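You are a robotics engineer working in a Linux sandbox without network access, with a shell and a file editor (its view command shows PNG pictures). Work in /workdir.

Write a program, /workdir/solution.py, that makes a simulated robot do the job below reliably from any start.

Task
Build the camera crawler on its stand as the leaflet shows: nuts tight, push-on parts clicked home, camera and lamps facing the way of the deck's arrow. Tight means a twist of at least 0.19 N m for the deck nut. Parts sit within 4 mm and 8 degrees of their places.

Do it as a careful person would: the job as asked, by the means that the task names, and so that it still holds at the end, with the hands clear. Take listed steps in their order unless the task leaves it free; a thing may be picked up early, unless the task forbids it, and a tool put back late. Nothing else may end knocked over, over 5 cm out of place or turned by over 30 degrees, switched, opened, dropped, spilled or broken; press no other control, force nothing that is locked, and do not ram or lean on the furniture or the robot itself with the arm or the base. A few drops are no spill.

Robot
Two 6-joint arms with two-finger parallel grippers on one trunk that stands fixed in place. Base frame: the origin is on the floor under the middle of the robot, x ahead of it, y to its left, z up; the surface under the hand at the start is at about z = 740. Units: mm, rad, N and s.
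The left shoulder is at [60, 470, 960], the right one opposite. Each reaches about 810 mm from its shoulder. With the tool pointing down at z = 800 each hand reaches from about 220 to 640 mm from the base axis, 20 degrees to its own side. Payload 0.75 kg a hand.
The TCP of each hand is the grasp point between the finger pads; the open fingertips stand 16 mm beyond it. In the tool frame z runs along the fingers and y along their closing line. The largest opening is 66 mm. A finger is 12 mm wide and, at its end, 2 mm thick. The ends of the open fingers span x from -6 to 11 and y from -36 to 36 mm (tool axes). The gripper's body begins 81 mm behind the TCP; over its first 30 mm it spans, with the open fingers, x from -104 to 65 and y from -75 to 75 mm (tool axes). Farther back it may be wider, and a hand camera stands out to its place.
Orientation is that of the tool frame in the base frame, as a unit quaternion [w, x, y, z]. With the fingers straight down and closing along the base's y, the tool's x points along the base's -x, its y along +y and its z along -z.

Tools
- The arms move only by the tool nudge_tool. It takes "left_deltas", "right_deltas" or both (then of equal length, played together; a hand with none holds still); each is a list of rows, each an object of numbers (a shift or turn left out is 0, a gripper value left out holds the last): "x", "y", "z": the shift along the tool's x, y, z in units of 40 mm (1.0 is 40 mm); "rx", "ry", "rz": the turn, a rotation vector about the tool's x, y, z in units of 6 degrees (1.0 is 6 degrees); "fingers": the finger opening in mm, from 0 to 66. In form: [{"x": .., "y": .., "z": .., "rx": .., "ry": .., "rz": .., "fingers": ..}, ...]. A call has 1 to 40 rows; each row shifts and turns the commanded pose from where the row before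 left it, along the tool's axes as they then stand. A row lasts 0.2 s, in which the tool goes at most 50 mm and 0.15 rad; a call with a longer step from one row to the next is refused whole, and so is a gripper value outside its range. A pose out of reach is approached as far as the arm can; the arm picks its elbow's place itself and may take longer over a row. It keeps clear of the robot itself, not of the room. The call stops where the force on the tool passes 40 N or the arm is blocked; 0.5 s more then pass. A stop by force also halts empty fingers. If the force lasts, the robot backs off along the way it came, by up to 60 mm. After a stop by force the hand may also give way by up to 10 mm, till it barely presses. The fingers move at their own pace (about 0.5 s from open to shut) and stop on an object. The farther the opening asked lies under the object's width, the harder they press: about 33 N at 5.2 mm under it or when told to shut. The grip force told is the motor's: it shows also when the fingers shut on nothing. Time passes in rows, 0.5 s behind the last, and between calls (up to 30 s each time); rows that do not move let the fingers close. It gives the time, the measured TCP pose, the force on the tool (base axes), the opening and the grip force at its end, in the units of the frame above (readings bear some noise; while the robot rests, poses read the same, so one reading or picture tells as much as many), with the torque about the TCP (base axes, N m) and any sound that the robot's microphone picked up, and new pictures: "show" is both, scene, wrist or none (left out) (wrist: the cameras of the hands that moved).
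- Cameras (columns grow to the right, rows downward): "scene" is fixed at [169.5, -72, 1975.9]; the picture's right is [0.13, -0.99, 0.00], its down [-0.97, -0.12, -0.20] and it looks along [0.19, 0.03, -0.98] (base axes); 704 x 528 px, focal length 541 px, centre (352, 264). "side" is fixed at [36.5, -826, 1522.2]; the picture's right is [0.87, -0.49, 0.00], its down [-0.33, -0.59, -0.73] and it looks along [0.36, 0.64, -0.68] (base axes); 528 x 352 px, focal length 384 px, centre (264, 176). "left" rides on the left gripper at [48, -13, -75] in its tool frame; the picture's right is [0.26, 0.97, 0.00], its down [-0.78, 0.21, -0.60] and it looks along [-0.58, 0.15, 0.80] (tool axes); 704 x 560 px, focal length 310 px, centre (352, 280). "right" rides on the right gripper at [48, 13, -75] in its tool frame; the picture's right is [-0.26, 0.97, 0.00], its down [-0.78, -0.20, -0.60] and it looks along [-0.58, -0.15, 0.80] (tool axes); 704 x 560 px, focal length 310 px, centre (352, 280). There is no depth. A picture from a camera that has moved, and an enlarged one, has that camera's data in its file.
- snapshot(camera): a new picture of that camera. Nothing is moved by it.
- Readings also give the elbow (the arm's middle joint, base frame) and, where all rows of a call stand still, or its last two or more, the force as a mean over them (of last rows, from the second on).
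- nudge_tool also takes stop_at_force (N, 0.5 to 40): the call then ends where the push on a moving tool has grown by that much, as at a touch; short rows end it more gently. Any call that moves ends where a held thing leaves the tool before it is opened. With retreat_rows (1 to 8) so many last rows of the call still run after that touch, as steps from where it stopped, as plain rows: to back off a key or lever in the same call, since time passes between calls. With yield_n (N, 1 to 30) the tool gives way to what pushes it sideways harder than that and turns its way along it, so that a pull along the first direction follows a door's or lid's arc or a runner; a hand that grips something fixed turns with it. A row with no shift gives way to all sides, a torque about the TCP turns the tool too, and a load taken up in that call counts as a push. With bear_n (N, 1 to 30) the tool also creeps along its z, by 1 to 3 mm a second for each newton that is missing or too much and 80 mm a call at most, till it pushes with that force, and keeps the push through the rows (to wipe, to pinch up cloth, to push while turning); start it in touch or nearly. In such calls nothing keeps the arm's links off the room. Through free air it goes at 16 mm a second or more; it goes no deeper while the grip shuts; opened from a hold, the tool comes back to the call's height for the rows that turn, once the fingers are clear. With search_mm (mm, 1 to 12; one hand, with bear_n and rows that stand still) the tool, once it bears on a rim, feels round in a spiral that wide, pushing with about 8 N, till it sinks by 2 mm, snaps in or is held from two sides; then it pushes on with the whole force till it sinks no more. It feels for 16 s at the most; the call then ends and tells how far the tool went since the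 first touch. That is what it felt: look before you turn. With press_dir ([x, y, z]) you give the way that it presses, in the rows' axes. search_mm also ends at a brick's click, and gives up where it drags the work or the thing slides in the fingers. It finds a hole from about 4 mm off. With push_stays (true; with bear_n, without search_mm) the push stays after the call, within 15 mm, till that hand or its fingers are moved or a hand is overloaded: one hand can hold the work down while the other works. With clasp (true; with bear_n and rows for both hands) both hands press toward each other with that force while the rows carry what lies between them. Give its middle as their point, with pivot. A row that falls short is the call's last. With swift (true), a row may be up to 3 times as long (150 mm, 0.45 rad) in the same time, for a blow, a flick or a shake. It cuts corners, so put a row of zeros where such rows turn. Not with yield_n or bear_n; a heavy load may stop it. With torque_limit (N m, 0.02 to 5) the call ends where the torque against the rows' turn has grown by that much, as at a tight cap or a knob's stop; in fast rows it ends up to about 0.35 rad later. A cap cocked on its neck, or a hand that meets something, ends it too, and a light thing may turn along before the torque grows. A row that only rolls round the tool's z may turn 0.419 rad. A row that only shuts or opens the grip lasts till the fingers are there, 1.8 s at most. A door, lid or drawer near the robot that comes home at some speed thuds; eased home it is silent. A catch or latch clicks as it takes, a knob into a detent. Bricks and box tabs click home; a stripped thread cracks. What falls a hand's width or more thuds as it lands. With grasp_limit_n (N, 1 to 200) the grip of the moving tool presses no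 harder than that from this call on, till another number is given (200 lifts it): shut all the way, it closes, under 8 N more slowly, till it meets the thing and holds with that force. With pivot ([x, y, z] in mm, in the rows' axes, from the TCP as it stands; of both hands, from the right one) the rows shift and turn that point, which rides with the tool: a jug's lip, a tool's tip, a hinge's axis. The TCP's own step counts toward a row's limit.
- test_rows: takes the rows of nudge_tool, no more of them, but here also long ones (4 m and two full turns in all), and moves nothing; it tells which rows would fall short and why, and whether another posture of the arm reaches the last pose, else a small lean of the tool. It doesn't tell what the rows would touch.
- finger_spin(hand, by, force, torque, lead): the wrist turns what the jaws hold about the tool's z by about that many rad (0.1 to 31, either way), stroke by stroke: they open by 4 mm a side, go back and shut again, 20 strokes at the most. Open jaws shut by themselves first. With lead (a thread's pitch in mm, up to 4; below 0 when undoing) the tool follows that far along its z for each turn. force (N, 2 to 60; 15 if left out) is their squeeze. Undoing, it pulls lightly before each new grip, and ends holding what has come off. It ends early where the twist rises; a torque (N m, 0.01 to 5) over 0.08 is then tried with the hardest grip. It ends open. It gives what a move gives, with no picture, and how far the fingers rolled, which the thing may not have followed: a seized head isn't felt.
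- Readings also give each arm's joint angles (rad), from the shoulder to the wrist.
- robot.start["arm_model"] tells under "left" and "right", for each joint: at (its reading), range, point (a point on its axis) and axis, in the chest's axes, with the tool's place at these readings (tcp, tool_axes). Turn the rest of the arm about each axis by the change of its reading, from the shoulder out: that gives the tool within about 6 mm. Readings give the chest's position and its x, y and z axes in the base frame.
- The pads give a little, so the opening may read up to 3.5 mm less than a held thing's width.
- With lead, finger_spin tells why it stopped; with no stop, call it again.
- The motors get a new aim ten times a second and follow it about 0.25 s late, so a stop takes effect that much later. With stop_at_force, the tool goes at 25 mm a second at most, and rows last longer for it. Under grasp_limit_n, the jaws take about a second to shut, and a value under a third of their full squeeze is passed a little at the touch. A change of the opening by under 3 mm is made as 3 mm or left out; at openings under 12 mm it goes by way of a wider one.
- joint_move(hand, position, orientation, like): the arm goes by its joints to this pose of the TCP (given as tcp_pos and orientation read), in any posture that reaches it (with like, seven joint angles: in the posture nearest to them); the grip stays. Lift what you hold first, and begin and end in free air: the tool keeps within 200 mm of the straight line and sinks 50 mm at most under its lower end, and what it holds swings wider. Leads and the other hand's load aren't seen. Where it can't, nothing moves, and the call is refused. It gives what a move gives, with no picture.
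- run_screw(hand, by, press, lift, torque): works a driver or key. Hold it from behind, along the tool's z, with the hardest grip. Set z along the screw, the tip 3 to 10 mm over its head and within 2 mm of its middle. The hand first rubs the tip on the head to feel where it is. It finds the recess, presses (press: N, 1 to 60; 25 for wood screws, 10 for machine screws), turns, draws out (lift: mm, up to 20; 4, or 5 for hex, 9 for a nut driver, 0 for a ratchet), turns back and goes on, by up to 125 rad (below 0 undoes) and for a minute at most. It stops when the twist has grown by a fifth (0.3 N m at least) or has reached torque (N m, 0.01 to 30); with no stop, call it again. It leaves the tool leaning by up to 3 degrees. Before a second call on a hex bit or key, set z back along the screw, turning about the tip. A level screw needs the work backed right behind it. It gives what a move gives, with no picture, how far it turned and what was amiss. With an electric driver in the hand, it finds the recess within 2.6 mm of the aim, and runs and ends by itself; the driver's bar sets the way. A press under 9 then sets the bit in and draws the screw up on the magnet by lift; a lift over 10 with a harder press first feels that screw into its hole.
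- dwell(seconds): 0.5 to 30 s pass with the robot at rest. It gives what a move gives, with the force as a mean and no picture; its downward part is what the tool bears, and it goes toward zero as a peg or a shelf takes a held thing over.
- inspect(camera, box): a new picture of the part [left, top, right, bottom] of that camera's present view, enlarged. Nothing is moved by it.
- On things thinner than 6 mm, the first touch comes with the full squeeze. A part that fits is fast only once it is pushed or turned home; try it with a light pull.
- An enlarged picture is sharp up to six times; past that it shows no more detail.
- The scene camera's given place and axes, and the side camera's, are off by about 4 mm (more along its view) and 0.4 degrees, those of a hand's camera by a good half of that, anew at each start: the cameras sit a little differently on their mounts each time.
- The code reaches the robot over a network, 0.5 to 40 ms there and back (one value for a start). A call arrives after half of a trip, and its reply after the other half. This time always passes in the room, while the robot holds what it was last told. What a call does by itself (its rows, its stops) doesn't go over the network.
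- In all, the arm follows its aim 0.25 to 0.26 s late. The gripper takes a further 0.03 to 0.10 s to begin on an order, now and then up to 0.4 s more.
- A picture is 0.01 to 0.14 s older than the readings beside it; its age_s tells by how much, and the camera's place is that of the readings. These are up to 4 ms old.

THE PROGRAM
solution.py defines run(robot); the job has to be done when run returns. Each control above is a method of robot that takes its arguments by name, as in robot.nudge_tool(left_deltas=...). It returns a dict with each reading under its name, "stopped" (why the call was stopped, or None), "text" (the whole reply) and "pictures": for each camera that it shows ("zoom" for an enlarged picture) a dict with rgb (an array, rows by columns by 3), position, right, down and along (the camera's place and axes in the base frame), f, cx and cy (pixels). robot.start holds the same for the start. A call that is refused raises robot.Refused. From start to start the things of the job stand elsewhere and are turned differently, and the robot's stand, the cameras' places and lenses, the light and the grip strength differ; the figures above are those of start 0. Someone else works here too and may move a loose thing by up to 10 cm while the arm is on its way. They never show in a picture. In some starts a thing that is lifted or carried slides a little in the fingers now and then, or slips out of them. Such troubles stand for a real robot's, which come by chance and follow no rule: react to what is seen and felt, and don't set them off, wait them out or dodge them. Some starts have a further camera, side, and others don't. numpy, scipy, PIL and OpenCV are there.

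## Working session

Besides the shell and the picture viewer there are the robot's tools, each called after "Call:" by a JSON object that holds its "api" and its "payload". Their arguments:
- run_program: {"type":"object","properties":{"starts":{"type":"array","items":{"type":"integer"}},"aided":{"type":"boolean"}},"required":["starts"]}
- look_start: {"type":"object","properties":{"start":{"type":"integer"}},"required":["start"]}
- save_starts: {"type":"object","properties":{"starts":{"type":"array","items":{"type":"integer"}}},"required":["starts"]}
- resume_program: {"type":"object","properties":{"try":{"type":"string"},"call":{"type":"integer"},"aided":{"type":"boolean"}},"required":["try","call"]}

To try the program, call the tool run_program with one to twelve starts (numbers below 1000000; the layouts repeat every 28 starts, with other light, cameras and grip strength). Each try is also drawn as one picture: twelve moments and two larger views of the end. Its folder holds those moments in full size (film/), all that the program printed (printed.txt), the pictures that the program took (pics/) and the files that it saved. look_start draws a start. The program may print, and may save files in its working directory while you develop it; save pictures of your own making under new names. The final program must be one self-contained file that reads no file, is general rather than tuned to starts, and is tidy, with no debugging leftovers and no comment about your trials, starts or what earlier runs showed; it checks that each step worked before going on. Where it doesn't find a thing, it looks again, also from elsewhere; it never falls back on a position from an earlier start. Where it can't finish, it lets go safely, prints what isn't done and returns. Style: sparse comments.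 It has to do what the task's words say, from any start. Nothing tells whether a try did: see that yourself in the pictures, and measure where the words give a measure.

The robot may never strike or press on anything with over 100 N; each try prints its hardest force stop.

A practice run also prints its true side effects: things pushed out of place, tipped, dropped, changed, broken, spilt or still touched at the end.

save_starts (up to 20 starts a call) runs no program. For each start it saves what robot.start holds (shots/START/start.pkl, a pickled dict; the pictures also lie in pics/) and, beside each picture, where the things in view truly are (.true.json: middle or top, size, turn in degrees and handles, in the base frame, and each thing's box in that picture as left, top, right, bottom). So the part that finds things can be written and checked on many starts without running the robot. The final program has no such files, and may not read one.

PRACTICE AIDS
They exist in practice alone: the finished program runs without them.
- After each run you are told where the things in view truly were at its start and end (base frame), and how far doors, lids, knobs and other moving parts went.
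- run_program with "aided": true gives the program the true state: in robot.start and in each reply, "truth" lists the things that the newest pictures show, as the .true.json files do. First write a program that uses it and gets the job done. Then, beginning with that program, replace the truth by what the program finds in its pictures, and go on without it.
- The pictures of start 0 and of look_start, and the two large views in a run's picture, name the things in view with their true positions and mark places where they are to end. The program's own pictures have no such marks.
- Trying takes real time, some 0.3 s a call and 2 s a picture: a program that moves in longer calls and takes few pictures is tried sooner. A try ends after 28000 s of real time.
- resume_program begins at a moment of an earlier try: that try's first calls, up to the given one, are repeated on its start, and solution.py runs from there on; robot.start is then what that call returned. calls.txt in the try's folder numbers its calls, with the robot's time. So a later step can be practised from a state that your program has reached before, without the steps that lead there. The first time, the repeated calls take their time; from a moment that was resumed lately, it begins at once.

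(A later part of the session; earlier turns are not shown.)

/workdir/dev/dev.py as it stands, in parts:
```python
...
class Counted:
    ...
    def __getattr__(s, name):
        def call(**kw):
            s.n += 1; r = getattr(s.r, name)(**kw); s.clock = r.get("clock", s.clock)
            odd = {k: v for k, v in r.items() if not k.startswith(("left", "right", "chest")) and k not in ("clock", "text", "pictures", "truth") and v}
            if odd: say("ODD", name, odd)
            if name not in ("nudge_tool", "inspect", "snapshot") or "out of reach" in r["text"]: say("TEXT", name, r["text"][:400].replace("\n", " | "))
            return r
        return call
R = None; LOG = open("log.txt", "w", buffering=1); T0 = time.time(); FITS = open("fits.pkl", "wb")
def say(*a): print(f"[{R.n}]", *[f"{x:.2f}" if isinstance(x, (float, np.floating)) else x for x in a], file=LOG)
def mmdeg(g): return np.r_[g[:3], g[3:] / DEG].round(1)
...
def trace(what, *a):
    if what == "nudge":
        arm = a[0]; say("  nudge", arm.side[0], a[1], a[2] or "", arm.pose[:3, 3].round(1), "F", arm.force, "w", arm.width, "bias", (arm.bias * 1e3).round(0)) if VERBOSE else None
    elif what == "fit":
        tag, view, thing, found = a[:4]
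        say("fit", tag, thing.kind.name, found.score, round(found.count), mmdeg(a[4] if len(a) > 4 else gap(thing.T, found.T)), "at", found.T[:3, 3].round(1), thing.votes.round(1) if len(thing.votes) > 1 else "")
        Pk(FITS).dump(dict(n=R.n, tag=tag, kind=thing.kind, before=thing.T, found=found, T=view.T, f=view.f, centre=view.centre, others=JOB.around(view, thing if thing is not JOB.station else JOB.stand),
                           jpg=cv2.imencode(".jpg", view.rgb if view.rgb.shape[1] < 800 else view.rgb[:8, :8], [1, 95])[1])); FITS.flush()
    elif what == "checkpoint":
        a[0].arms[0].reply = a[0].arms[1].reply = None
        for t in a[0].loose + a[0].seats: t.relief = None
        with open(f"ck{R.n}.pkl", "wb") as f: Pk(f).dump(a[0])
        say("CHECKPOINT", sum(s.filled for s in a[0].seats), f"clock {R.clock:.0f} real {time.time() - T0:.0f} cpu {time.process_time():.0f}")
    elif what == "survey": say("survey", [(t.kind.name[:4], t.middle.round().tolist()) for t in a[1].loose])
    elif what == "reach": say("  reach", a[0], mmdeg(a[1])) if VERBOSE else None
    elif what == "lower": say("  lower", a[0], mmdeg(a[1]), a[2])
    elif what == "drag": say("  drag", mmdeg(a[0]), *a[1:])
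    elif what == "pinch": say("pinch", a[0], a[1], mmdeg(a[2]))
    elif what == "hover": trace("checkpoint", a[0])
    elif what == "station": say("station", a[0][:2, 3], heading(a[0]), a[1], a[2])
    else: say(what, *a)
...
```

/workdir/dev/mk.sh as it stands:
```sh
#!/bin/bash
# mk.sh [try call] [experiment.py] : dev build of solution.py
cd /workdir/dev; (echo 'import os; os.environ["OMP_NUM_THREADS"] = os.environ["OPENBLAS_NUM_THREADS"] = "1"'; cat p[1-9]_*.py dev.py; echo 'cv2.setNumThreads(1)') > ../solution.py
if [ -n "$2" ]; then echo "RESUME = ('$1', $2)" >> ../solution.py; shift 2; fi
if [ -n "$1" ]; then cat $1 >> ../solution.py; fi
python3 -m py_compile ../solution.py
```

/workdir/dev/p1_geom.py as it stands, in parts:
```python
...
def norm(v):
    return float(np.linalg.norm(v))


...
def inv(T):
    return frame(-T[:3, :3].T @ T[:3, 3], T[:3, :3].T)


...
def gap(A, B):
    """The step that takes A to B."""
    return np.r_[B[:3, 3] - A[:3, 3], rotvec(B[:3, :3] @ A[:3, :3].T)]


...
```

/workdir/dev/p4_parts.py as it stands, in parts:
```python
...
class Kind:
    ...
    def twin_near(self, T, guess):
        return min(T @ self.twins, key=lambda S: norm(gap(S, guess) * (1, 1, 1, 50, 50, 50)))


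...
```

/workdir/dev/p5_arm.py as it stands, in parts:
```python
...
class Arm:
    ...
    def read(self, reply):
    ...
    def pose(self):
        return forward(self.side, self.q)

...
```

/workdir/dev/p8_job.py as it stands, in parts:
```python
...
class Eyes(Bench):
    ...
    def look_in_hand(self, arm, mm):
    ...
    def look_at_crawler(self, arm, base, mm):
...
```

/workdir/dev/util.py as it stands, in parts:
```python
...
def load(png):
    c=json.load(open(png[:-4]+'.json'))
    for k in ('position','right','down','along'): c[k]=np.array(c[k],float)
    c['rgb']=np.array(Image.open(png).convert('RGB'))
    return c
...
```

```bash
cd /workdir/dev; sed -i 's/"pictures", "truth") and v}/"pictures", "truth", "stops so far") and v and not k.startswith("stopped ")}/' dev.py; cd ../runs; grep -v "stays\|far': .}$" 024*/log.txt | grep "seated\|say\|ODD\|troub\|TEXT\|pinch" | cut -c1-150 | tail -n +8; grep "CHECKPOINT" 024*/log.txt | awk '{printf "%s%s ", $1,$3}'
```

```text
[250] fit seated chassis 0.81 528 [-0.7  0.3  2.8 -0.3  0.1  0.2] at [397.6 -32.5 788.4] 
[260] pinch 33.30 34 [-1.5 -0.2 -3.6 -0.6  0.3 -0.2]
[281] say left 10.54 15.70
[287] fit seated wheel unit 0.66 210 [-0.1 -0.  -3.   1.   2.5 -0.2] at [316.5 -40.3 810. ] [0. 0. 0. 0.]
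[299] pinch 33.30 34 [-1.2 -0.5  0.5 -0.7  0.2 -0.3]
[314] say left 21.59 15.70
[320] fit seated wheel unit 0.46 230 [-3.5  1.1  2.2 -4.2 -3.6  1.8] at [465.3 -73.7 814.5] [0. 0. 0. 0.]
[328] pinch 33.30 34 [-0.6  0.4  0.9  0.1  0.1  0.2]
[343] say left 17.55 15.70
[349] fit seated wheel unit 0.61 202 [-1.3  1.6 -0.3 -1.6  0.8  0. ] at [326.4  10.9 812.2] [0. 0. 0. 0.]
[358] pinch 33.30 34 [ 0.8  0.1  0.8 -0.  -0.   0. ]
[385] pinch 33.30 34 [-0.7  0.5  0.7  0.2  0.1  0.1]
[401] say left 19.43 15.70
[407] fit seated wheel unit 0.73 224 [ 0.9  1.3 -6.2 -1.3  0.9  0. ] at [480.4 -25.7 806.1] [0. 0. 0. 0.]
[419] pinch 34.30 35.00 [ 0.4 -0.5 -0.6  0.  -0.2  0.2]
[442] say left 4.00 11.60
[448] fit seated battery 0.84 89 [-0.   0.   0.7  0.4  1.8  0.1] at [397.8 -32.7 814.7] [0. 0.]
[458] pinch 20.00 22 [-0.5 -0.1  0.   0.3  0.3 -0.4]
[471] say left 21.02 15.50
[477] fit seated bumper 0.42 132 [-0.   1.1 -1.1  0.2 -0.3 -0.3] at [288.2  -6.2 795.8] [0. 0.]
[487] pinch 20.00 22 [ 0.7  0.7 -1.7 -0.4 -0.3 -0.1]
[503] say left 19.83 15.50
[509] fit seated bumper 0.70 141 [ 0.9 -0.7 -1.8  0.2  0.4 -0.5] at [508.7 -59.2 793.4] [0. 0.]
[521] pinch 29.90 30.60 [-0.6 -0.6  0.7 -0.   0.2 -0.2]
[545] say left 1.19 18
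[551] fit seated deck 0.54 438 [ 1.1 -0.4  0.9  0.2  0.1 -0.3] at [398.8 -33.8 830.4] 
[564] pinch 22.20 24.60 [-0.4 -0.1 -0.1  0.   0.1 -0.1]
[581] say left 13.04 14
[587] fit seated deck nut 0.08 79 [ 3.3 -0.7  1.2 -0.3  0.7  0. ] at [353.  -23.6 835.4] 
[597] pinch 22.10 24.60 [-0.  -0.2 -0.5 -0.  -0.1 -0. ]
[610] say left 19.85 14
[616] fit seated deck nut 0.62 79 [ 0.8  1.   5.   0.3 -0.1 -0. ] at [447.4 -44.5 838.9] 
[628] pinch 38.70 40 [-0.1 -0.1 -0.3  0.   0.   0.1]
[643] say left 9.72 6
[649] fit seated receiver 0.87 72 [ 0.6  0.1  2.2 -0.5 -1.6  0. ] at [479.8 -52.8 848.4] [0. 0. 0. 0.]
[661] pinch 59.10 60 [-0.6  0.4 -0.2  0.1  0.4 -0.4]
[677] say left 17.66 18
[683] fit seated mast camera 0.04 113 [ 0.1 -0.8 -0.5  1.1  0.1  0.1] at [398.1 -33.9 833.8] 
[693] pinch 26.80 29 [0.1 0.5 0.7 0.  0.1 0.3]
[715] pinch 26.80 29 [ 1.6  0.4  0.6 -0.1 -0.4 -0. ]
[736] say left 0.98 11
[742] fit seated lamp 0.60 71 [ 1.8  0.9 -1.3 -0.1 -0.2 -0.3] at [314.2 -43.1 833.1] [0. 0.]
[745] TEXT nudge_tool clock: 1223.5 | left_tcp_pos: [71.5, 213.1, 1055.2] | left_orientation: [0.013, 0.68, 0.733, 0.008] | left_ft_force: [0.0, -0.1,
[747] TEXT nudge_tool clock: 1224.9 | left_tcp_pos: [71.5, 213.1, 1055.2] | left_orientation: [0.013, 0.68, 0.733, 0.008] | left_ft_force: [-0.8, -0.1
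[749] TEXT nudge_tool clock: 1225.9 | left_tcp_pos: [71.5, 213.1, 1055.2] | left_orientation: [0.013, 0.68, 0.733, 0.008] | left_ft_force: [0.3, -0.1,
[750] TEXT nudge_tool clock: 1226.8 | left_tcp_pos: [71.5, 213.1, 1055.2] | left_orientation: [0.013, 0.68, 0.733, 0.008] | left_ft_force: [0.8, -0.3,
[758] TEXT nudge_tool clock: 1241.7 | left_tcp_pos: [71.5, 213.0, 1055.2] | left_orientation: [0.013, 0.68, 0.733, 0.008] | left_ft_force: [0.2, 0.2, 
[759] ODD nudge_tool {'stopped': 'stopped in row 1 (right hand): the force on the tool passed its limit at 52 N (the readings are from after the stop)
[759] trouble the right arm was stopped: stopped in row 1 (right hand): the force on the tool passed its limit at 52 N (the readings are from after th
[760] ODD nudge_tool {'stops so far': '2, the hardest at 52 N'}
[761] ODD nudge_tool {'stops so far': '2, the hardest at 52 N'}
[762] ODD nudge_tool {'stops so far': '2, the hardest at 52 N'}
[770] ODD nudge_tool {'stops so far': '2, the hardest at 52 N'}
[772] ODD nudge_tool {'stops so far': '2, the hardest at 52 N'}
[773] ODD nudge_tool {'stops so far': '2, the hardest at 52 N'}
[774] ODD nudge_tool {'stops so far': '2, the hardest at 52 N'}
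[775] ODD nudge_tool {'stops so far': '2, the hardest at 52 N'}
[776] ODD nudge_tool {'stops so far': '2, the hardest at 52 N'}
[777] ODD nudge_tool {'stops so far': '2, the hardest at 52 N'}
[778] ODD nudge_tool {'stops so far': '2, the hardest at 52 N'}
[778] pinch 26.80 29 [ 0.2  0.3  0.7  0.4 -0.2  0.2]
[779] ODD nudge_tool {'stops so far': '2, the hardest at 52 N'}
[780] ODD nudge_tool {'stops so far': '2, the hardest at 52 N'}
[782] ODD nudge_tool {'stops so far': '2, the hardest at 52 N'}
[784] ODD nudge_tool {'stops so far': '2, the hardest at 52 N'}
[785] ODD nudge_tool {'stops so far': '2, the hardest at 52 N'}
[786] ODD nudge_tool {'stops so far': '2, the hardest at 52 N'}
[787] ODD nudge_tool {'stops so far': '2, the hardest at 52 N'}
[788] ODD nudge_tool {'stops so far': '2, the hardest at 52 N'}
[789] ODD nudge_tool {'stops so far': '2, the hardest at 52 N'}
[790] ODD nudge_tool {'stops so far': '2, the hardest at 52 N'}
[791] ODD nudge_tool {'stops so far': '2, the hardest at 52 N'}
[792] ODD nudge_tool {'stops so far': '2, the hardest at 52 N'}
[793] ODD nudge_tool {'stops so far': '2, the hardest at 52 N'}
[794] ODD nudge_tool {'stops so far': '2, the hardest at 52 N'}
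[796] ODD nudge_tool {'stops so far': '2, the hardest at 52 N'}
[797] ODD nudge_tool {'stops so far': '2, the hardest at 52 N'}
[798] ODD nudge_tool {'stops so far': '2, the hardest at 52 N'}
[799] ODD nudge_tool {'stops so far': '2, the hardest at 52 N'}
[800] ODD nudge_tool {'stops so far': '2, the hardest at 52 N'}
[801] ODD nudge_tool {'stops so far': '2, the hardest at 52 N'}
[802] ODD nudge_tool {'stops so far': '2, the hardest at 52 N'}
[803] ODD nudge_tool {'stops so far': '2, the hardest at 52 N'}
[803] pinch 22.80 24 [-0.   0.2 -0.2 -0.  -0.   0. ]
[804] ODD nudge_tool {'stops so far': '2, the hardest at 52 N'}
[805] ODD nudge_tool {'stops so far': '2, the hardest at 52 N'}
[807] ODD nudge_tool {'stops so far': '2, the hardest at 52 N'}
[809] ODD nudge_tool {'stops so far': '2, the hardest at 52 N'}
[810] ODD nudge_tool {'stops so far': '2, the hardest at 52 N'}
[811] ODD nudge_tool {'stops so far': '2, the hardest at 52 N'}
[812] ODD nudge_tool {'stops so far': '2, the hardest at 52 N'}
[815] ODD nudge_tool {'stops so far': '2, the hardest at 52 N'}
[816] ODD nudge_tool {'stops so far': '2, the hardest at 52 N'}
[817] ODD nudge_tool {'stops so far': '2, the hardest at 52 N'}
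[818] ODD nudge_tool {'stops so far': '2, the hardest at 52 N'}
[818] say left 15.33 11
[819] ODD nudge_tool {'stops so far': '2, the hardest at 52 N'}
[820] ODD nudge_tool {'stops so far': '2, the hardest at 52 N'}
[821] ODD nudge_tool {'stops so far': '2, the hardest at 52 N'}
[822] ODD nudge_tool {'stops so far': '2, the hardest at 52 N'}
[823] ODD nudge_tool {'stops so far': '2, the hardest at 52 N'}
[824] fit seated lamp 0.76 56 [ 1.1 -0.5 -1.5 -0.1  0.5 -0.4] at [326.5  14.  833.1] [0. 0.]
[825] ODD nudge_tool {'stops so far': '2, the hardest at 52 N'}
[827] ODD nudge_tool {'stops so far': '2, the hardest at 52 N'}
[828] ODD nudge_tool {'stops so far': '2, the hardest at 52 N'}
[829] ODD nudge_tool {'stops so far': '2, the hardest at 52 N'}
[830] ODD nudge_tool {'stops so far': '2, the hardest at 52 N'}
[831] ODD nudge_tool {'stops so far': '2, the hardest at 52 N'}
[832] ODD nudge_tool {'stops so far': '2, the hardest at 52 N'}
[833] ODD nudge_tool {'stops so far': '2, the hardest at 52 N'}
[834] ODD nudge_tool {'stops so far': '2, the hardest at 52 N'}
[834] pinch 11.60 13 [ 0.5  0.4 -0.7  0.3 -0.1  0. ]
[835] ODD nudge_tool {'stops so far': '2, the hardest at 52 N'}
[836] ODD nudge_tool {'stops so far': '2, the hardest at 52 N'}
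[838] ODD nudge_tool {'stops so far': '2, the hardest at 52 N'}
[840] ODD nudge_tool {'stops so far': '2, the hardest at 52 N'}
[841] ODD nudge_tool {'stops so far': '2, the hardest at 52 N'}
[844] ODD nudge_tool {'stops so far': '2, the hardest at 52 N'}
[845] ODD nudge_tool {'stops so far': '2, the hardest at 52 N'}
[846] ODD nudge_tool {'stops so far': '2, the hardest at 52 N'}
[847] ODD nudge_tool {'stops so far': '2, the hardest at 52 N'}
[848] ODD nudge_tool {'stops so far': '2, the hardest at 52 N'}
[849] ODD nudge_tool {'stops so far': '2, the hardest at 52 N'}
[849] say left 14.11 11.50
[850] ODD nudge_tool {'stops so far': '2, the hardest at 52 N'}
[851] ODD nudge_tool {'stops so far': '2, the hardest at 52 N'}
[852] ODD nudge_tool {'stops so far': '2, the hardest at 52 N'}
[853] ODD nudge_tool {'stops so far': '2, the hardest at 52 N'}
[854] ODD nudge_tool {'stops so far': '2, the hardest at 52 N'}
[855] fit seated antenna 0.00 9 [ 0.1 -0.1 -0.   0.1  0.1  0. ] at [473.7 -88.5 834. ] 
[856] ODD nudge_tool {'stops so far': '2, the hardest at 52 N'}
[858] ODD nudge_tool {'stops so far': '2, the hardest at 52 N'}
[859] ODD nudge_tool {'stops so far': '2, the hardest at 52 N'}
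[860] ODD nudge_tool {'stops so far': '2, the hardest at 52 N'}
[861] ODD nudge_tool {'stops so far': '2, the hardest at 52 N'}
[862] ODD nudge_tool {'stops so far': '2, the hardest at 52 N'}
[863] ODD nudge_tool {'stops so far': '2, the hardest at 52 N'}
[864] ODD nudge_tool {'stops so far': '2, the hardest at 52 N'}
[865] ODD nudge_tool {'stops so far': '2, the hardest at 52 N'}
[865] pinch 11.60 13 [-0.3 -0.8  0.7  0.3 -0.1 -0.3]
[866] ODD nudge_tool {'stops so far': '2, the hardest at 52 N'}
[867] ODD nudge_tool {'stops so far': '2, the hardest at 52 N'}
[869] ODD nudge_tool {'stops so far': '2, the hardest at 52 N'}
[871] ODD nudge_tool {'stops so far': '2, the hardest at 52 N'}
[872] ODD nudge_tool {'stops so far': '2, the hardest at 52 N'}
[873] ODD nudge_tool {'stops so far': '2, the hardest at 52 N'}
[876] ODD nudge_tool {'stops so far': '2, the hardest at 52 N'}
[877] ODD nudge_tool {'stops so far': '2, the hardest at 52 N'}
[878] ODD nudge_tool {'stops so far': '2, the hardest at 52 N'}
[879] ODD nudge_tool {'stops so far': '2, the hardest at 52 N'}
[880] ODD nudge_tool {'stops so far': '2, the hardest at 52 N'}
[881] ODD nudge_tool {'stops so far': '2, the hardest at 52 N'}
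[882] ODD nudge_tool {'stops so far': '2, the hardest at 52 N'}
[883] ODD nudge_tool {'stops so far': '2, the hardest at 52 N'}
[884] ODD nudge_tool {'stops so far': '2, the hardest at 52 N'}
[885] ODD nudge_tool {'stops so far': '2, the hardest at 52 N'}
[885] say left 2.24 11.50
[886] ODD nudge_tool {'stops so far': '2, the hardest at 52 N'}
[887] ODD nudge_tool {'stops so far': '2, the hardest at 52 N'}
[888] ODD nudge_tool {'stops so far': '2, the hardest at 52 N'}
[889] ODD nudge_tool {'stops so far': '2, the hardest at 52 N'}
[890] ODD nudge_tool {'stops so far': '2, the hardest at 52 N'}
[891] fit seated antenna 0.00 0 [ 0.  0.  0.  0.  0. -0.] at [489.7 -16.5 833.8] 
[892] ODD nudge_tool {'stops so far': '2, the hardest at 52 N'}
[894] ODD nudge_tool {'stops so far': '2, the hardest at 52 N'}
[895] ODD nudge_tool {'stops so far': '2, the hardest at 52 N'}
[896] ODD nudge_tool {'stops so far': '2, the hardest at 52 N'}
[897] ODD nudge_tool {'stops so far': '2, the hardest at 52 N'}
[898] ODD nudge_tool {'stops so far': '2, the hardest at 52 N'}
[899] ODD nudge_tool {'stops so far': '2, the hardest at 52 N'}
[900] ODD nudge_tool {'stops so far': '2, the hardest at 52 N'}
[901] ODD nudge_tool {'stops so far': '2, the hardest at 52 N'}
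[901] pinch 8.50 10 [ 0.9  0.9 -1.   0.3 -0.6  0.1]
[902] ODD nudge_tool {'stops so far': '2, the hardest at 52 N'}
[903] ODD nudge_tool {'stops so far': '2, the hardest at 52 N'}
[905] ODD nudge_tool {'stops so far': '2, the hardest at 52 N'}
[907] ODD nudge_tool {'stops so far': '2, the hardest at 52 N'}
[908] ODD nudge_tool {'stops so far': '2, the hardest at 52 N'}
[911] ODD nudge_tool {'stops so far': '2, the hardest at 52 N'}
[912] ODD nudge_tool {'stops so far': '2, the hardest at 52 N'}
[913] ODD nudge_tool {'stops so far': '2, the hardest at 52 N'}
[914] ODD nudge_tool {'stops so far': '2, the hardest at 52 N'}
[915] ODD nudge_tool {'stops so far': '2, the hardest at 52 N'}
[916] ODD nudge_tool {'stops so far': '2, the hardest at 52 N'}
[917] ODD nudge_tool {'stops so far': '2, the hardest at 52 N'}
[918] ODD nudge_tool {'stops so far': '2, the hardest at 52 N'}
[919] ODD nudge_tool {'stops so far': '2, the hardest at 52 N'}
[920] ODD nudge_tool {'stops so far': '2, the hardest at 52 N'}
[921] ODD nudge_tool {'stops so far': '2, the hardest at 52 N'}
[922] ODD nudge_tool {'stops so far': '2, the hardest at 52 N'}
[922] say left 1.02 11.20
[923] ODD nudge_tool {'stops so far': '2, the hardest at 52 N'}
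[924] ODD nudge_tool {'stops so far': '2, the hardest at 52 N'}
[925] ODD nudge_tool {'stops so far': '2, the hardest at 52 N'}
[926] ODD nudge_tool {'stops so far': '2, the hardest at 52 N'}
[927] ODD nudge_tool {'stops so far': '2, the hardest at 52 N'}
[928] fit seated roll bar 0.42 5 [-0.3 -0.3 -0.1 -1.1  0.2  0.4] at [390.9 -71.7 834.2] 
[929] ODD nudge_tool {'stops so far': '2, the hardest at 52 N'}
[931] ODD nudge_tool {'stops so far': '2, the hardest at 52 N'}
[932] ODD nudge_tool {'stops so far': '2, the hardest at 52 N'}
[933] ODD nudge_tool {'stops so far': '2, the hardest at 52 N'}
[934] ODD nudge_tool {'stops so far': '2, the hardest at 52 N'}
[935] ODD nudge_tool {'stops so far': '2, the hardest at 52 N'}
[936] ODD nudge_tool {'stops so far': '2, the hardest at 52 N'}
[936] pinch 8.50 10 [ 0.6 -0.   0.2  0.  -0.1  0.4]
[937] ODD nudge_tool {'stops so far': '2, the hardest at 52 N'}
[938] ODD nudge_tool {'stops so far': '2, the hardest at 52 N'}
[940] ODD nudge_tool {'stops so far': '2, the hardest at 52 N'}
[942] ODD nudge_tool {'stops so far': '2, the hardest at 52 N'}
[943] ODD nudge_tool {'stops so far': '2, the hardest at 52 N'}
[944] ODD nudge_tool {'stops so far': '2, the hardest at 52 N'}
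[945] ODD nudge_tool {'stops so far': '2, the hardest at 52 N'}
[948] ODD nudge_tool {'stops so far': '2, the hardest at 52 N'}
[949] ODD nudge_tool {'stops so far': '2, the hardest at 52 N'}
[950] ODD nudge_tool {'stops so far': '2, the hardest at 52 N'}
[951] ODD nudge_tool {'stops so far': '2, the hardest at 52 N'}
[952] ODD nudge_tool {'stops so far': '2, the hardest at 52 N'}
[952] say left 14.14 11.20
[953] ODD nudge_tool {'stops so far': '2, the hardest at 52 N'}
[954] ODD nudge_tool {'stops so far': '2, the hardest at 52 N'}
[955] ODD nudge_tool {'stops so far': '2, the hardest at 52 N'}
[956] ODD nudge_tool {'stops so far': '2, the hardest at 52 N'}
[957] ODD nudge_tool {'stops so far': '2, the hardest at 52 N'}
[958] fit seated roll bar 0.11 5 [-0.  -0.2 -0.   0.3 -0.1  0.1] at [409.6   1.4 833.9] 
[152]0 [214]0 [241]0 [250]1 [274]1 [287]2 [313]2 [320]3 [340]3 [349]4 [374]4 [398]4 [407]5 [434]5 [448]6 [470]6 [477]7 [501]7 [509]8 [532]8 [551]9 [576]9 [587]10 [609]10 [616]11 [641]11 [649]12 [673]12 [683]13 [707]13 [727]13 [742]14 [793]14 [816]14 [824]15 [846]15 [855]16 [876]16 [891]17 [913]17 [928]18 [949]18 [958]19 
```

View /workdir/runs/024_start12/film.png

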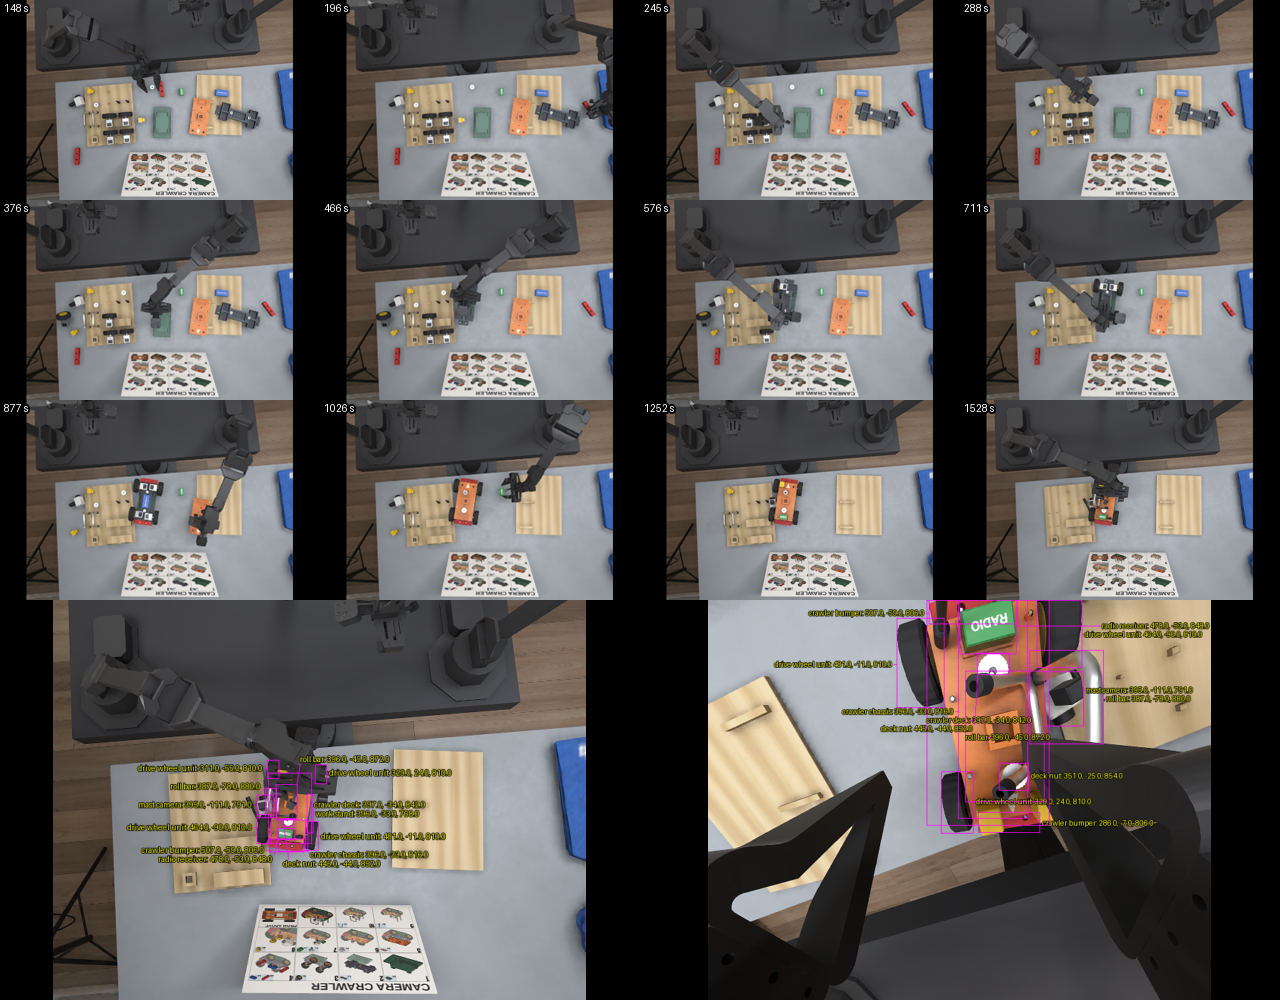

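```bash
cd /workdir/dev
python3 - <<'E'
s=open('dev.py').read()
a=s.index("            odd = {"); b=s.index("            return r\n")
s=s[:a]+'''            odd = [l for l in r["text"].split("\\n") if l and not l.startswith(("left_", "right_", "chest", "clock", "stops so far", "picture", "Picture"))]
            if odd and name not in ("inspect", "snapshot"): say("TEXT", name, " | ".join(odd)[:500])
'''+s[b:]
s=s.replace('''    elif what == "hover": trace("checkpoint", a[0])''','''    elif what == "hover": a[0].hover = a[1:3]; trace("checkpoint", a[0])''')
open('dev.py','w').write(s)
E
grep -n "" ../runs/024_start12/calls.txt | sed -n '744,746p' | cut -c1-400; ls ../runs/024_start12 | head -30 | tr '\n' ' '; ls ../pics ../start0/pics
```

```text
744:744 1221.0 s inspect
745:745 1223.5 s nudge_tool
746:746 1223.5 s inspect
calls.txt ck152.pkl ck214.pkl ck241.pkl ck250.pkl ck274.pkl ck287.pkl ck313.pkl ck320.pkl ck340.pkl ck349.pkl ck374.pkl ck398.pkl ck407.pkl ck434.pkl ck448.pkl ck470.pkl ck477.pkl ck501.pkl ck509.pkl ck532.pkl ck551.pkl ck576.pkl ck587.pkl ck609.pkl ck616.pkl ck641.pkl ck649.pkl ck673.pkl ck683.pkl ../pics:
lay0.png
lay1.png
lay2.png
lay3.png
lay4.png
lay5.png
lay6.png
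leaf.png
m.png
m2.png

../start0/pics:
000_left.json
000_left.png
000_right.json
000_right.png
000_scene.json
000_scene.png
000_side.json
000_side.png
```

View /workdir/pics/leaf.png

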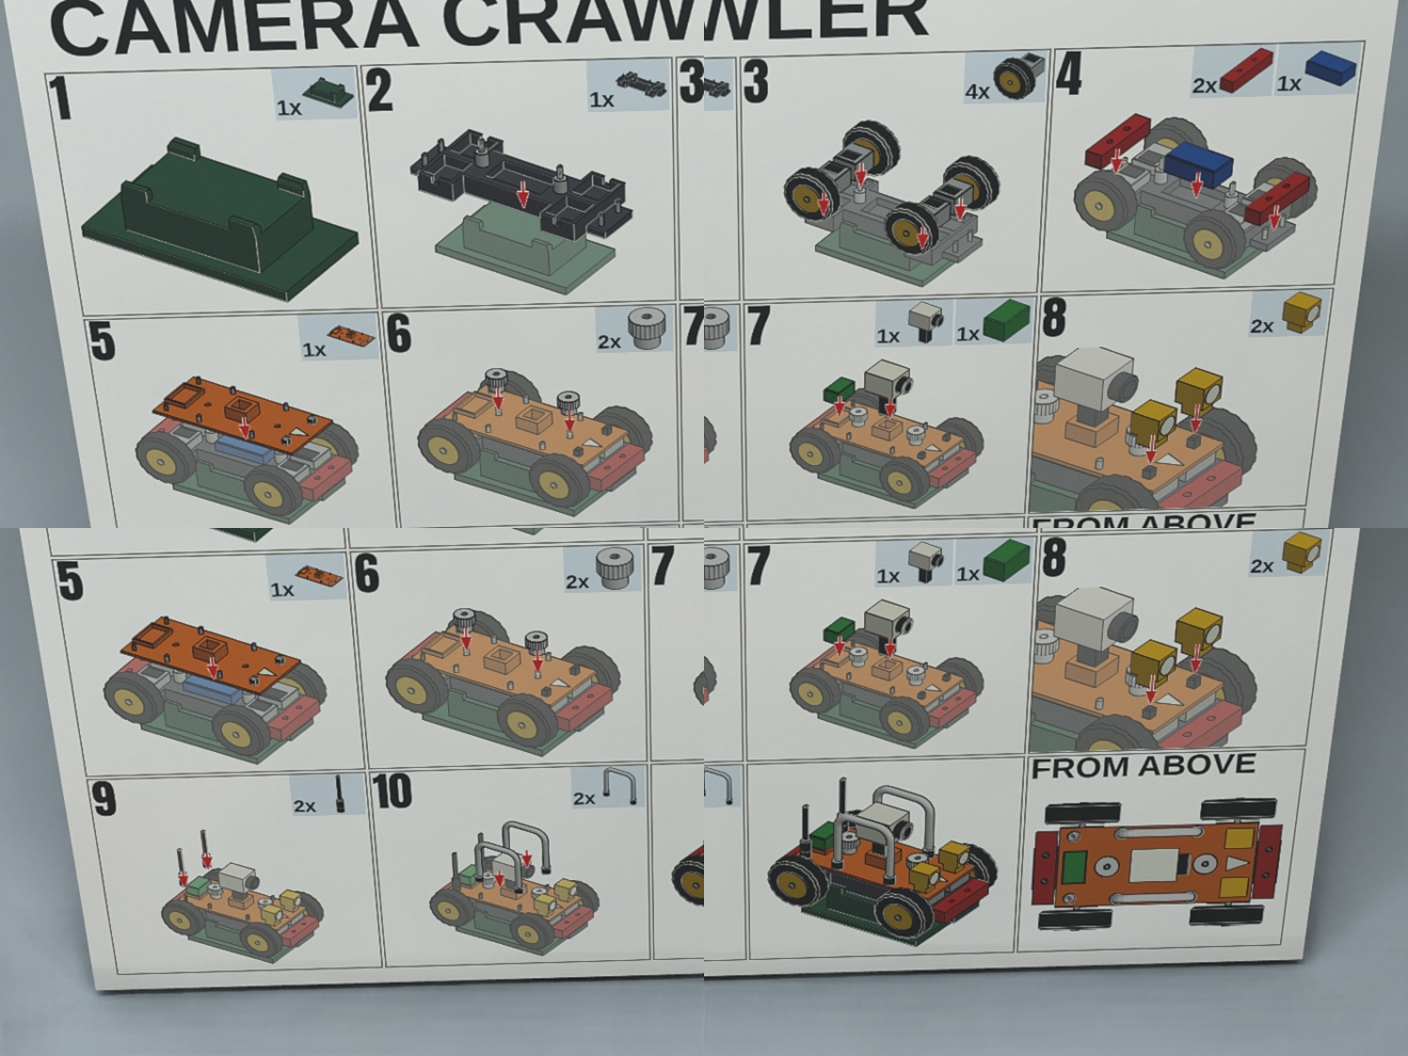

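```bash
cd /workdir/dev; cat > x.py <<'E'
def hovering(job):
    arm = next(a for a in job.arms if a.load)
    seat = min((s for s in job.seats if s.kind is arm.load.kind and not s.filled), key=lambda s: norm(s.T[:3, 3] - (arm.pose @ arm.hold)[:3, 3]))
    twin = inv(seat.T) @ seat.kind.twin_near(seat.T, arm.pose @ arm.hold)
    return arm, seat, twin
def off(arm, seat, twin): return mmdeg(gap(seat.T @ twin, arm.pose @ arm.hold))
def press(arm, n, rows=5, **kw):
    arm.read(R.nudge_tool(**{arm.side + "_deltas": [{}] * rows}, bear_n=n, press_dir=[float(x) for x in -arm.pose[2, :3]], **kw))
def EXPERIMENT(job):
    arm, seat, twin = hovering(job)
    say("hover", off(arm, seat, twin))
    press(arm, 10, search_mm=4); say("after", off(arm, seat, twin), arm.force, R.clock)
    R.snapshot(camera="side") if "side" in R.start["pictures"] else 0
    job.look_in_hand(arm, 2); job.look_at_crawler(arm, seat.base, 2); say("after", off(arm, seat, twin), arm.force)
    press(arm, 20, 15); say("after", off(arm, seat, twin), arm.force, R.clock)
    job.look_in_hand(arm, 2); job.look_at_crawler(arm, seat.base, 2); say("after", off(arm, seat, twin), arm.force)
    print(arm.reply["text"])
E
./mk.sh 024_start12 313 x.py
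```

```text
(no output)
```

Call:
{"api": "resume_program", "payload": {"try": "024_start12", "call": 313}}

```text
start 12: the program ran to its end; ended at 596 s after 6 calls; force stops 0; side effects: crawler drive is still touched; picture: runs/025_start12/film.png
truly, at the start (base frame, mm): work stand middle [515.0, 44.0, 768.0], turned 174.0 degrees; crawler chassis middle [512.0, 469.0, 779.0], turned -111.0 degrees; drive wheel unit middle [479.0, -151.0, 787.0], turned -90.0 degrees; drive wheel unit middle [479.0, -239.0, 787.0], turned -90.0 degrees; drive wheel unit middle [569.0, -151.0, 787.0], turned -90.0 degrees; drive wheel unit middle [569.0, -239.0, 787.0], turned -90.0 degrees; battery pack middle [356.0, 345.0, 762.0], turned -98.0 degrees; crawler bumper middle [325.0, 56.0, 750.0], turned 95.0 degrees; crawler bumper middle [660.0, -437.0, 750.0], turned 85.0 degrees; crawler deck middle [500.0, 257.0, 769.0], turned -13.0 degrees; roll bar middle [467.0, -313.0, 799.0], turned 0.0 degrees; roll bar middle [467.0, -359.0, 799.0], turned 0.0 degrees; radio receiver middle [352.0, 168.0, 752.0], turned -91.0 degrees; mast camera middle [360.0, -429.0, 759.0], turned -162.0 degrees; deck nut middle [313.0, 5.0, 752.0], turned 124.0 degrees; deck nut middle [388.0, -311.0, 761.0], turned 70.0 degrees
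truly, at the end (base frame, mm): work stand middle [396.0, -33.0, 768.0], turned 167.0 degrees; crawler chassis middle [396.0, -33.0, 817.0], turned 168.0 degrees; drive wheel unit middle [455.0, -491.0, 768.0], turned -90.0 degrees; drive wheel unit middle [464.0, -89.0, 810.0], turned -12.0 degrees; drive wheel unit middle [569.0, -151.0, 787.0], turned -90.0 degrees; drive wheel unit middle [311.0, -56.0, 810.0], turned -12.0 degrees; battery pack middle [380.0, 390.0, 762.0], turned -101.0 degrees; crawler bumper middle [489.0, 647.0, 750.0], turned 120.0 degrees; crawler bumper middle [660.0, -437.0, 750.0], turned 85.0 degrees; crawler deck middle [500.0, 257.0, 769.0], turned -13.0 degrees; roll bar middle [467.0, -313.0, 799.0], turned 0.0 degrees; roll bar middle [467.0, -359.0, 799.0], turned 0.0 degrees; radio receiver middle [352.0, 168.0, 752.0], turned -91.0 degrees; mast camera middle [360.0, -429.0, 759.0], turned -162.0 degrees; deck nut middle [333.0, -155.0, 761.0], turned 112.0 degrees; deck nut middle [388.0, -311.0, 761.0], turned 70.0 degrees
clock: 596.1
left_tcp_pos: [72.6, 215.6, 1054.4]
left_orientation: [0.011, 0.679, 0.734, 0.007]
left_ft_force: [-0.8, -0.6, 0.1]
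left_mean force: [-0.12, 0.1, -0.11]
left_wrist_torque: [0.0, -0.01, 0.0]
left_grip_width: 65.7
left_finger_force: 0.1
left_joint angles: [1.543, -0.347, 0.0, 1.946, -0.026, 1.539, 0.051]
left_elbow: [59.2, 516.0, 1261.9]
right_tcp_pos: [467.3, -71.9, 829.3]
right_orientation: [0.026, -0.634, 0.773, -0.016]
right_ft_force: [-2.9, -3.4, 20.5]
right_mean force: [-1.14, -0.86, 17.88]
right_wrist_torque: [-0.5, 0.88, 0.01]
right_grip_width: 33.4
right_finger_force: 33.2
right_joint angles: [0.787, 0.883, 0.0, 0.942, -0.038, 1.269, -0.578]
right_elbow: [250.0, -279.0, 1104.0]
right joints allow a turn about the tool's z of: [3.491, -2.443]
chest position: [-0.1, 0.1, 960.0]
chest axes: [[1.0, 0.0, 0.0005], [0.0, 1.0, 0.0001], [-0.0005, -0.0001, 1.0]]
stops so far: 1
calls 319 real 92 cpu 1 filled 2
```

```bash
cd /workdir/runs; cat 025*/log.txt | cut -c1-570
```

```text
[313] hover [-0.4  0.  20.8 -0.   0.2 -0.2]
[314] TEXT nudge_tool right joints allow a turn about the tool's z of: [3.491, -2.443] | the right tool went since the first touch: [-5.2, -4.1, -15.9] | stopped in row 5 (right hand): it sank and bears again, or is held from two sides; the commanded pose is now the measured one
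[314] after [-1.5 -0.8 -2.5  1.3 -1.1  0.8] [6.2 6.4 3.6] 592.40
[315] fit held wheel unit 0.70 158 [ 0.2  0.1 -0.2 -0.1  0.2  0. ] at [467.6 -75.7 809.9] [ 3.6 -0.3  0.   0. ]
[316] fit base chassis 0.78 222 [-0.8 -0.5  0.7  0.2 -0.3 -0. ] at [397.2 -34.  788.8] 
[316] after [-0.7 -0.3 -3.3  1.1 -0.6  0.8] [6.2 6.4 3.6]
[317] TEXT nudge_tool right joints allow a turn about the tool's z of: [3.491, -2.443]
[317] after [ 1.   1.8 -3.5  1.7 -1.2  0.7] [-2.9 -3.4 20.5] 596.10
[318] fit held wheel unit 0.60 162 [-0.1 -0.   0.3 -0.3  0.4  0.1] at [469.3 -73.7 809.2] [ 4.6 -0.3  0.   0. ]
[319] fit base chassis 0.79 198 [ 0.4  0.4 -0.2  0.   0.1  0.6] at [397.6 -33.6 788.5] 
[319] after [ 0.2  0.7 -3.4  1.4 -0.9 -0. ] [-2.9 -3.4 20.5]
```

```bash
cd /workdir; wc -l dev/p*.py dev/dev.py dev/x.py dev/mk.sh; ls runs | tail -8
```

```text
   221 dev/p1_geom.py
   291 dev/p2_vision.py
    54 dev/p3_kin.py
   165 dev/p4_parts.py
   224 dev/p5_arm.py
   309 dev/p6_find.py
   424 dev/p7_plan.py
   446 dev/p8_job.py
   142 dev/pm.py
    58 dev/dev.py
    17 dev/x.py
     6 dev/mk.sh
  2357 total
019_start12
019_start41
020_start12
021_start12
022_start12
023_start12
024_start12
025_start12
```

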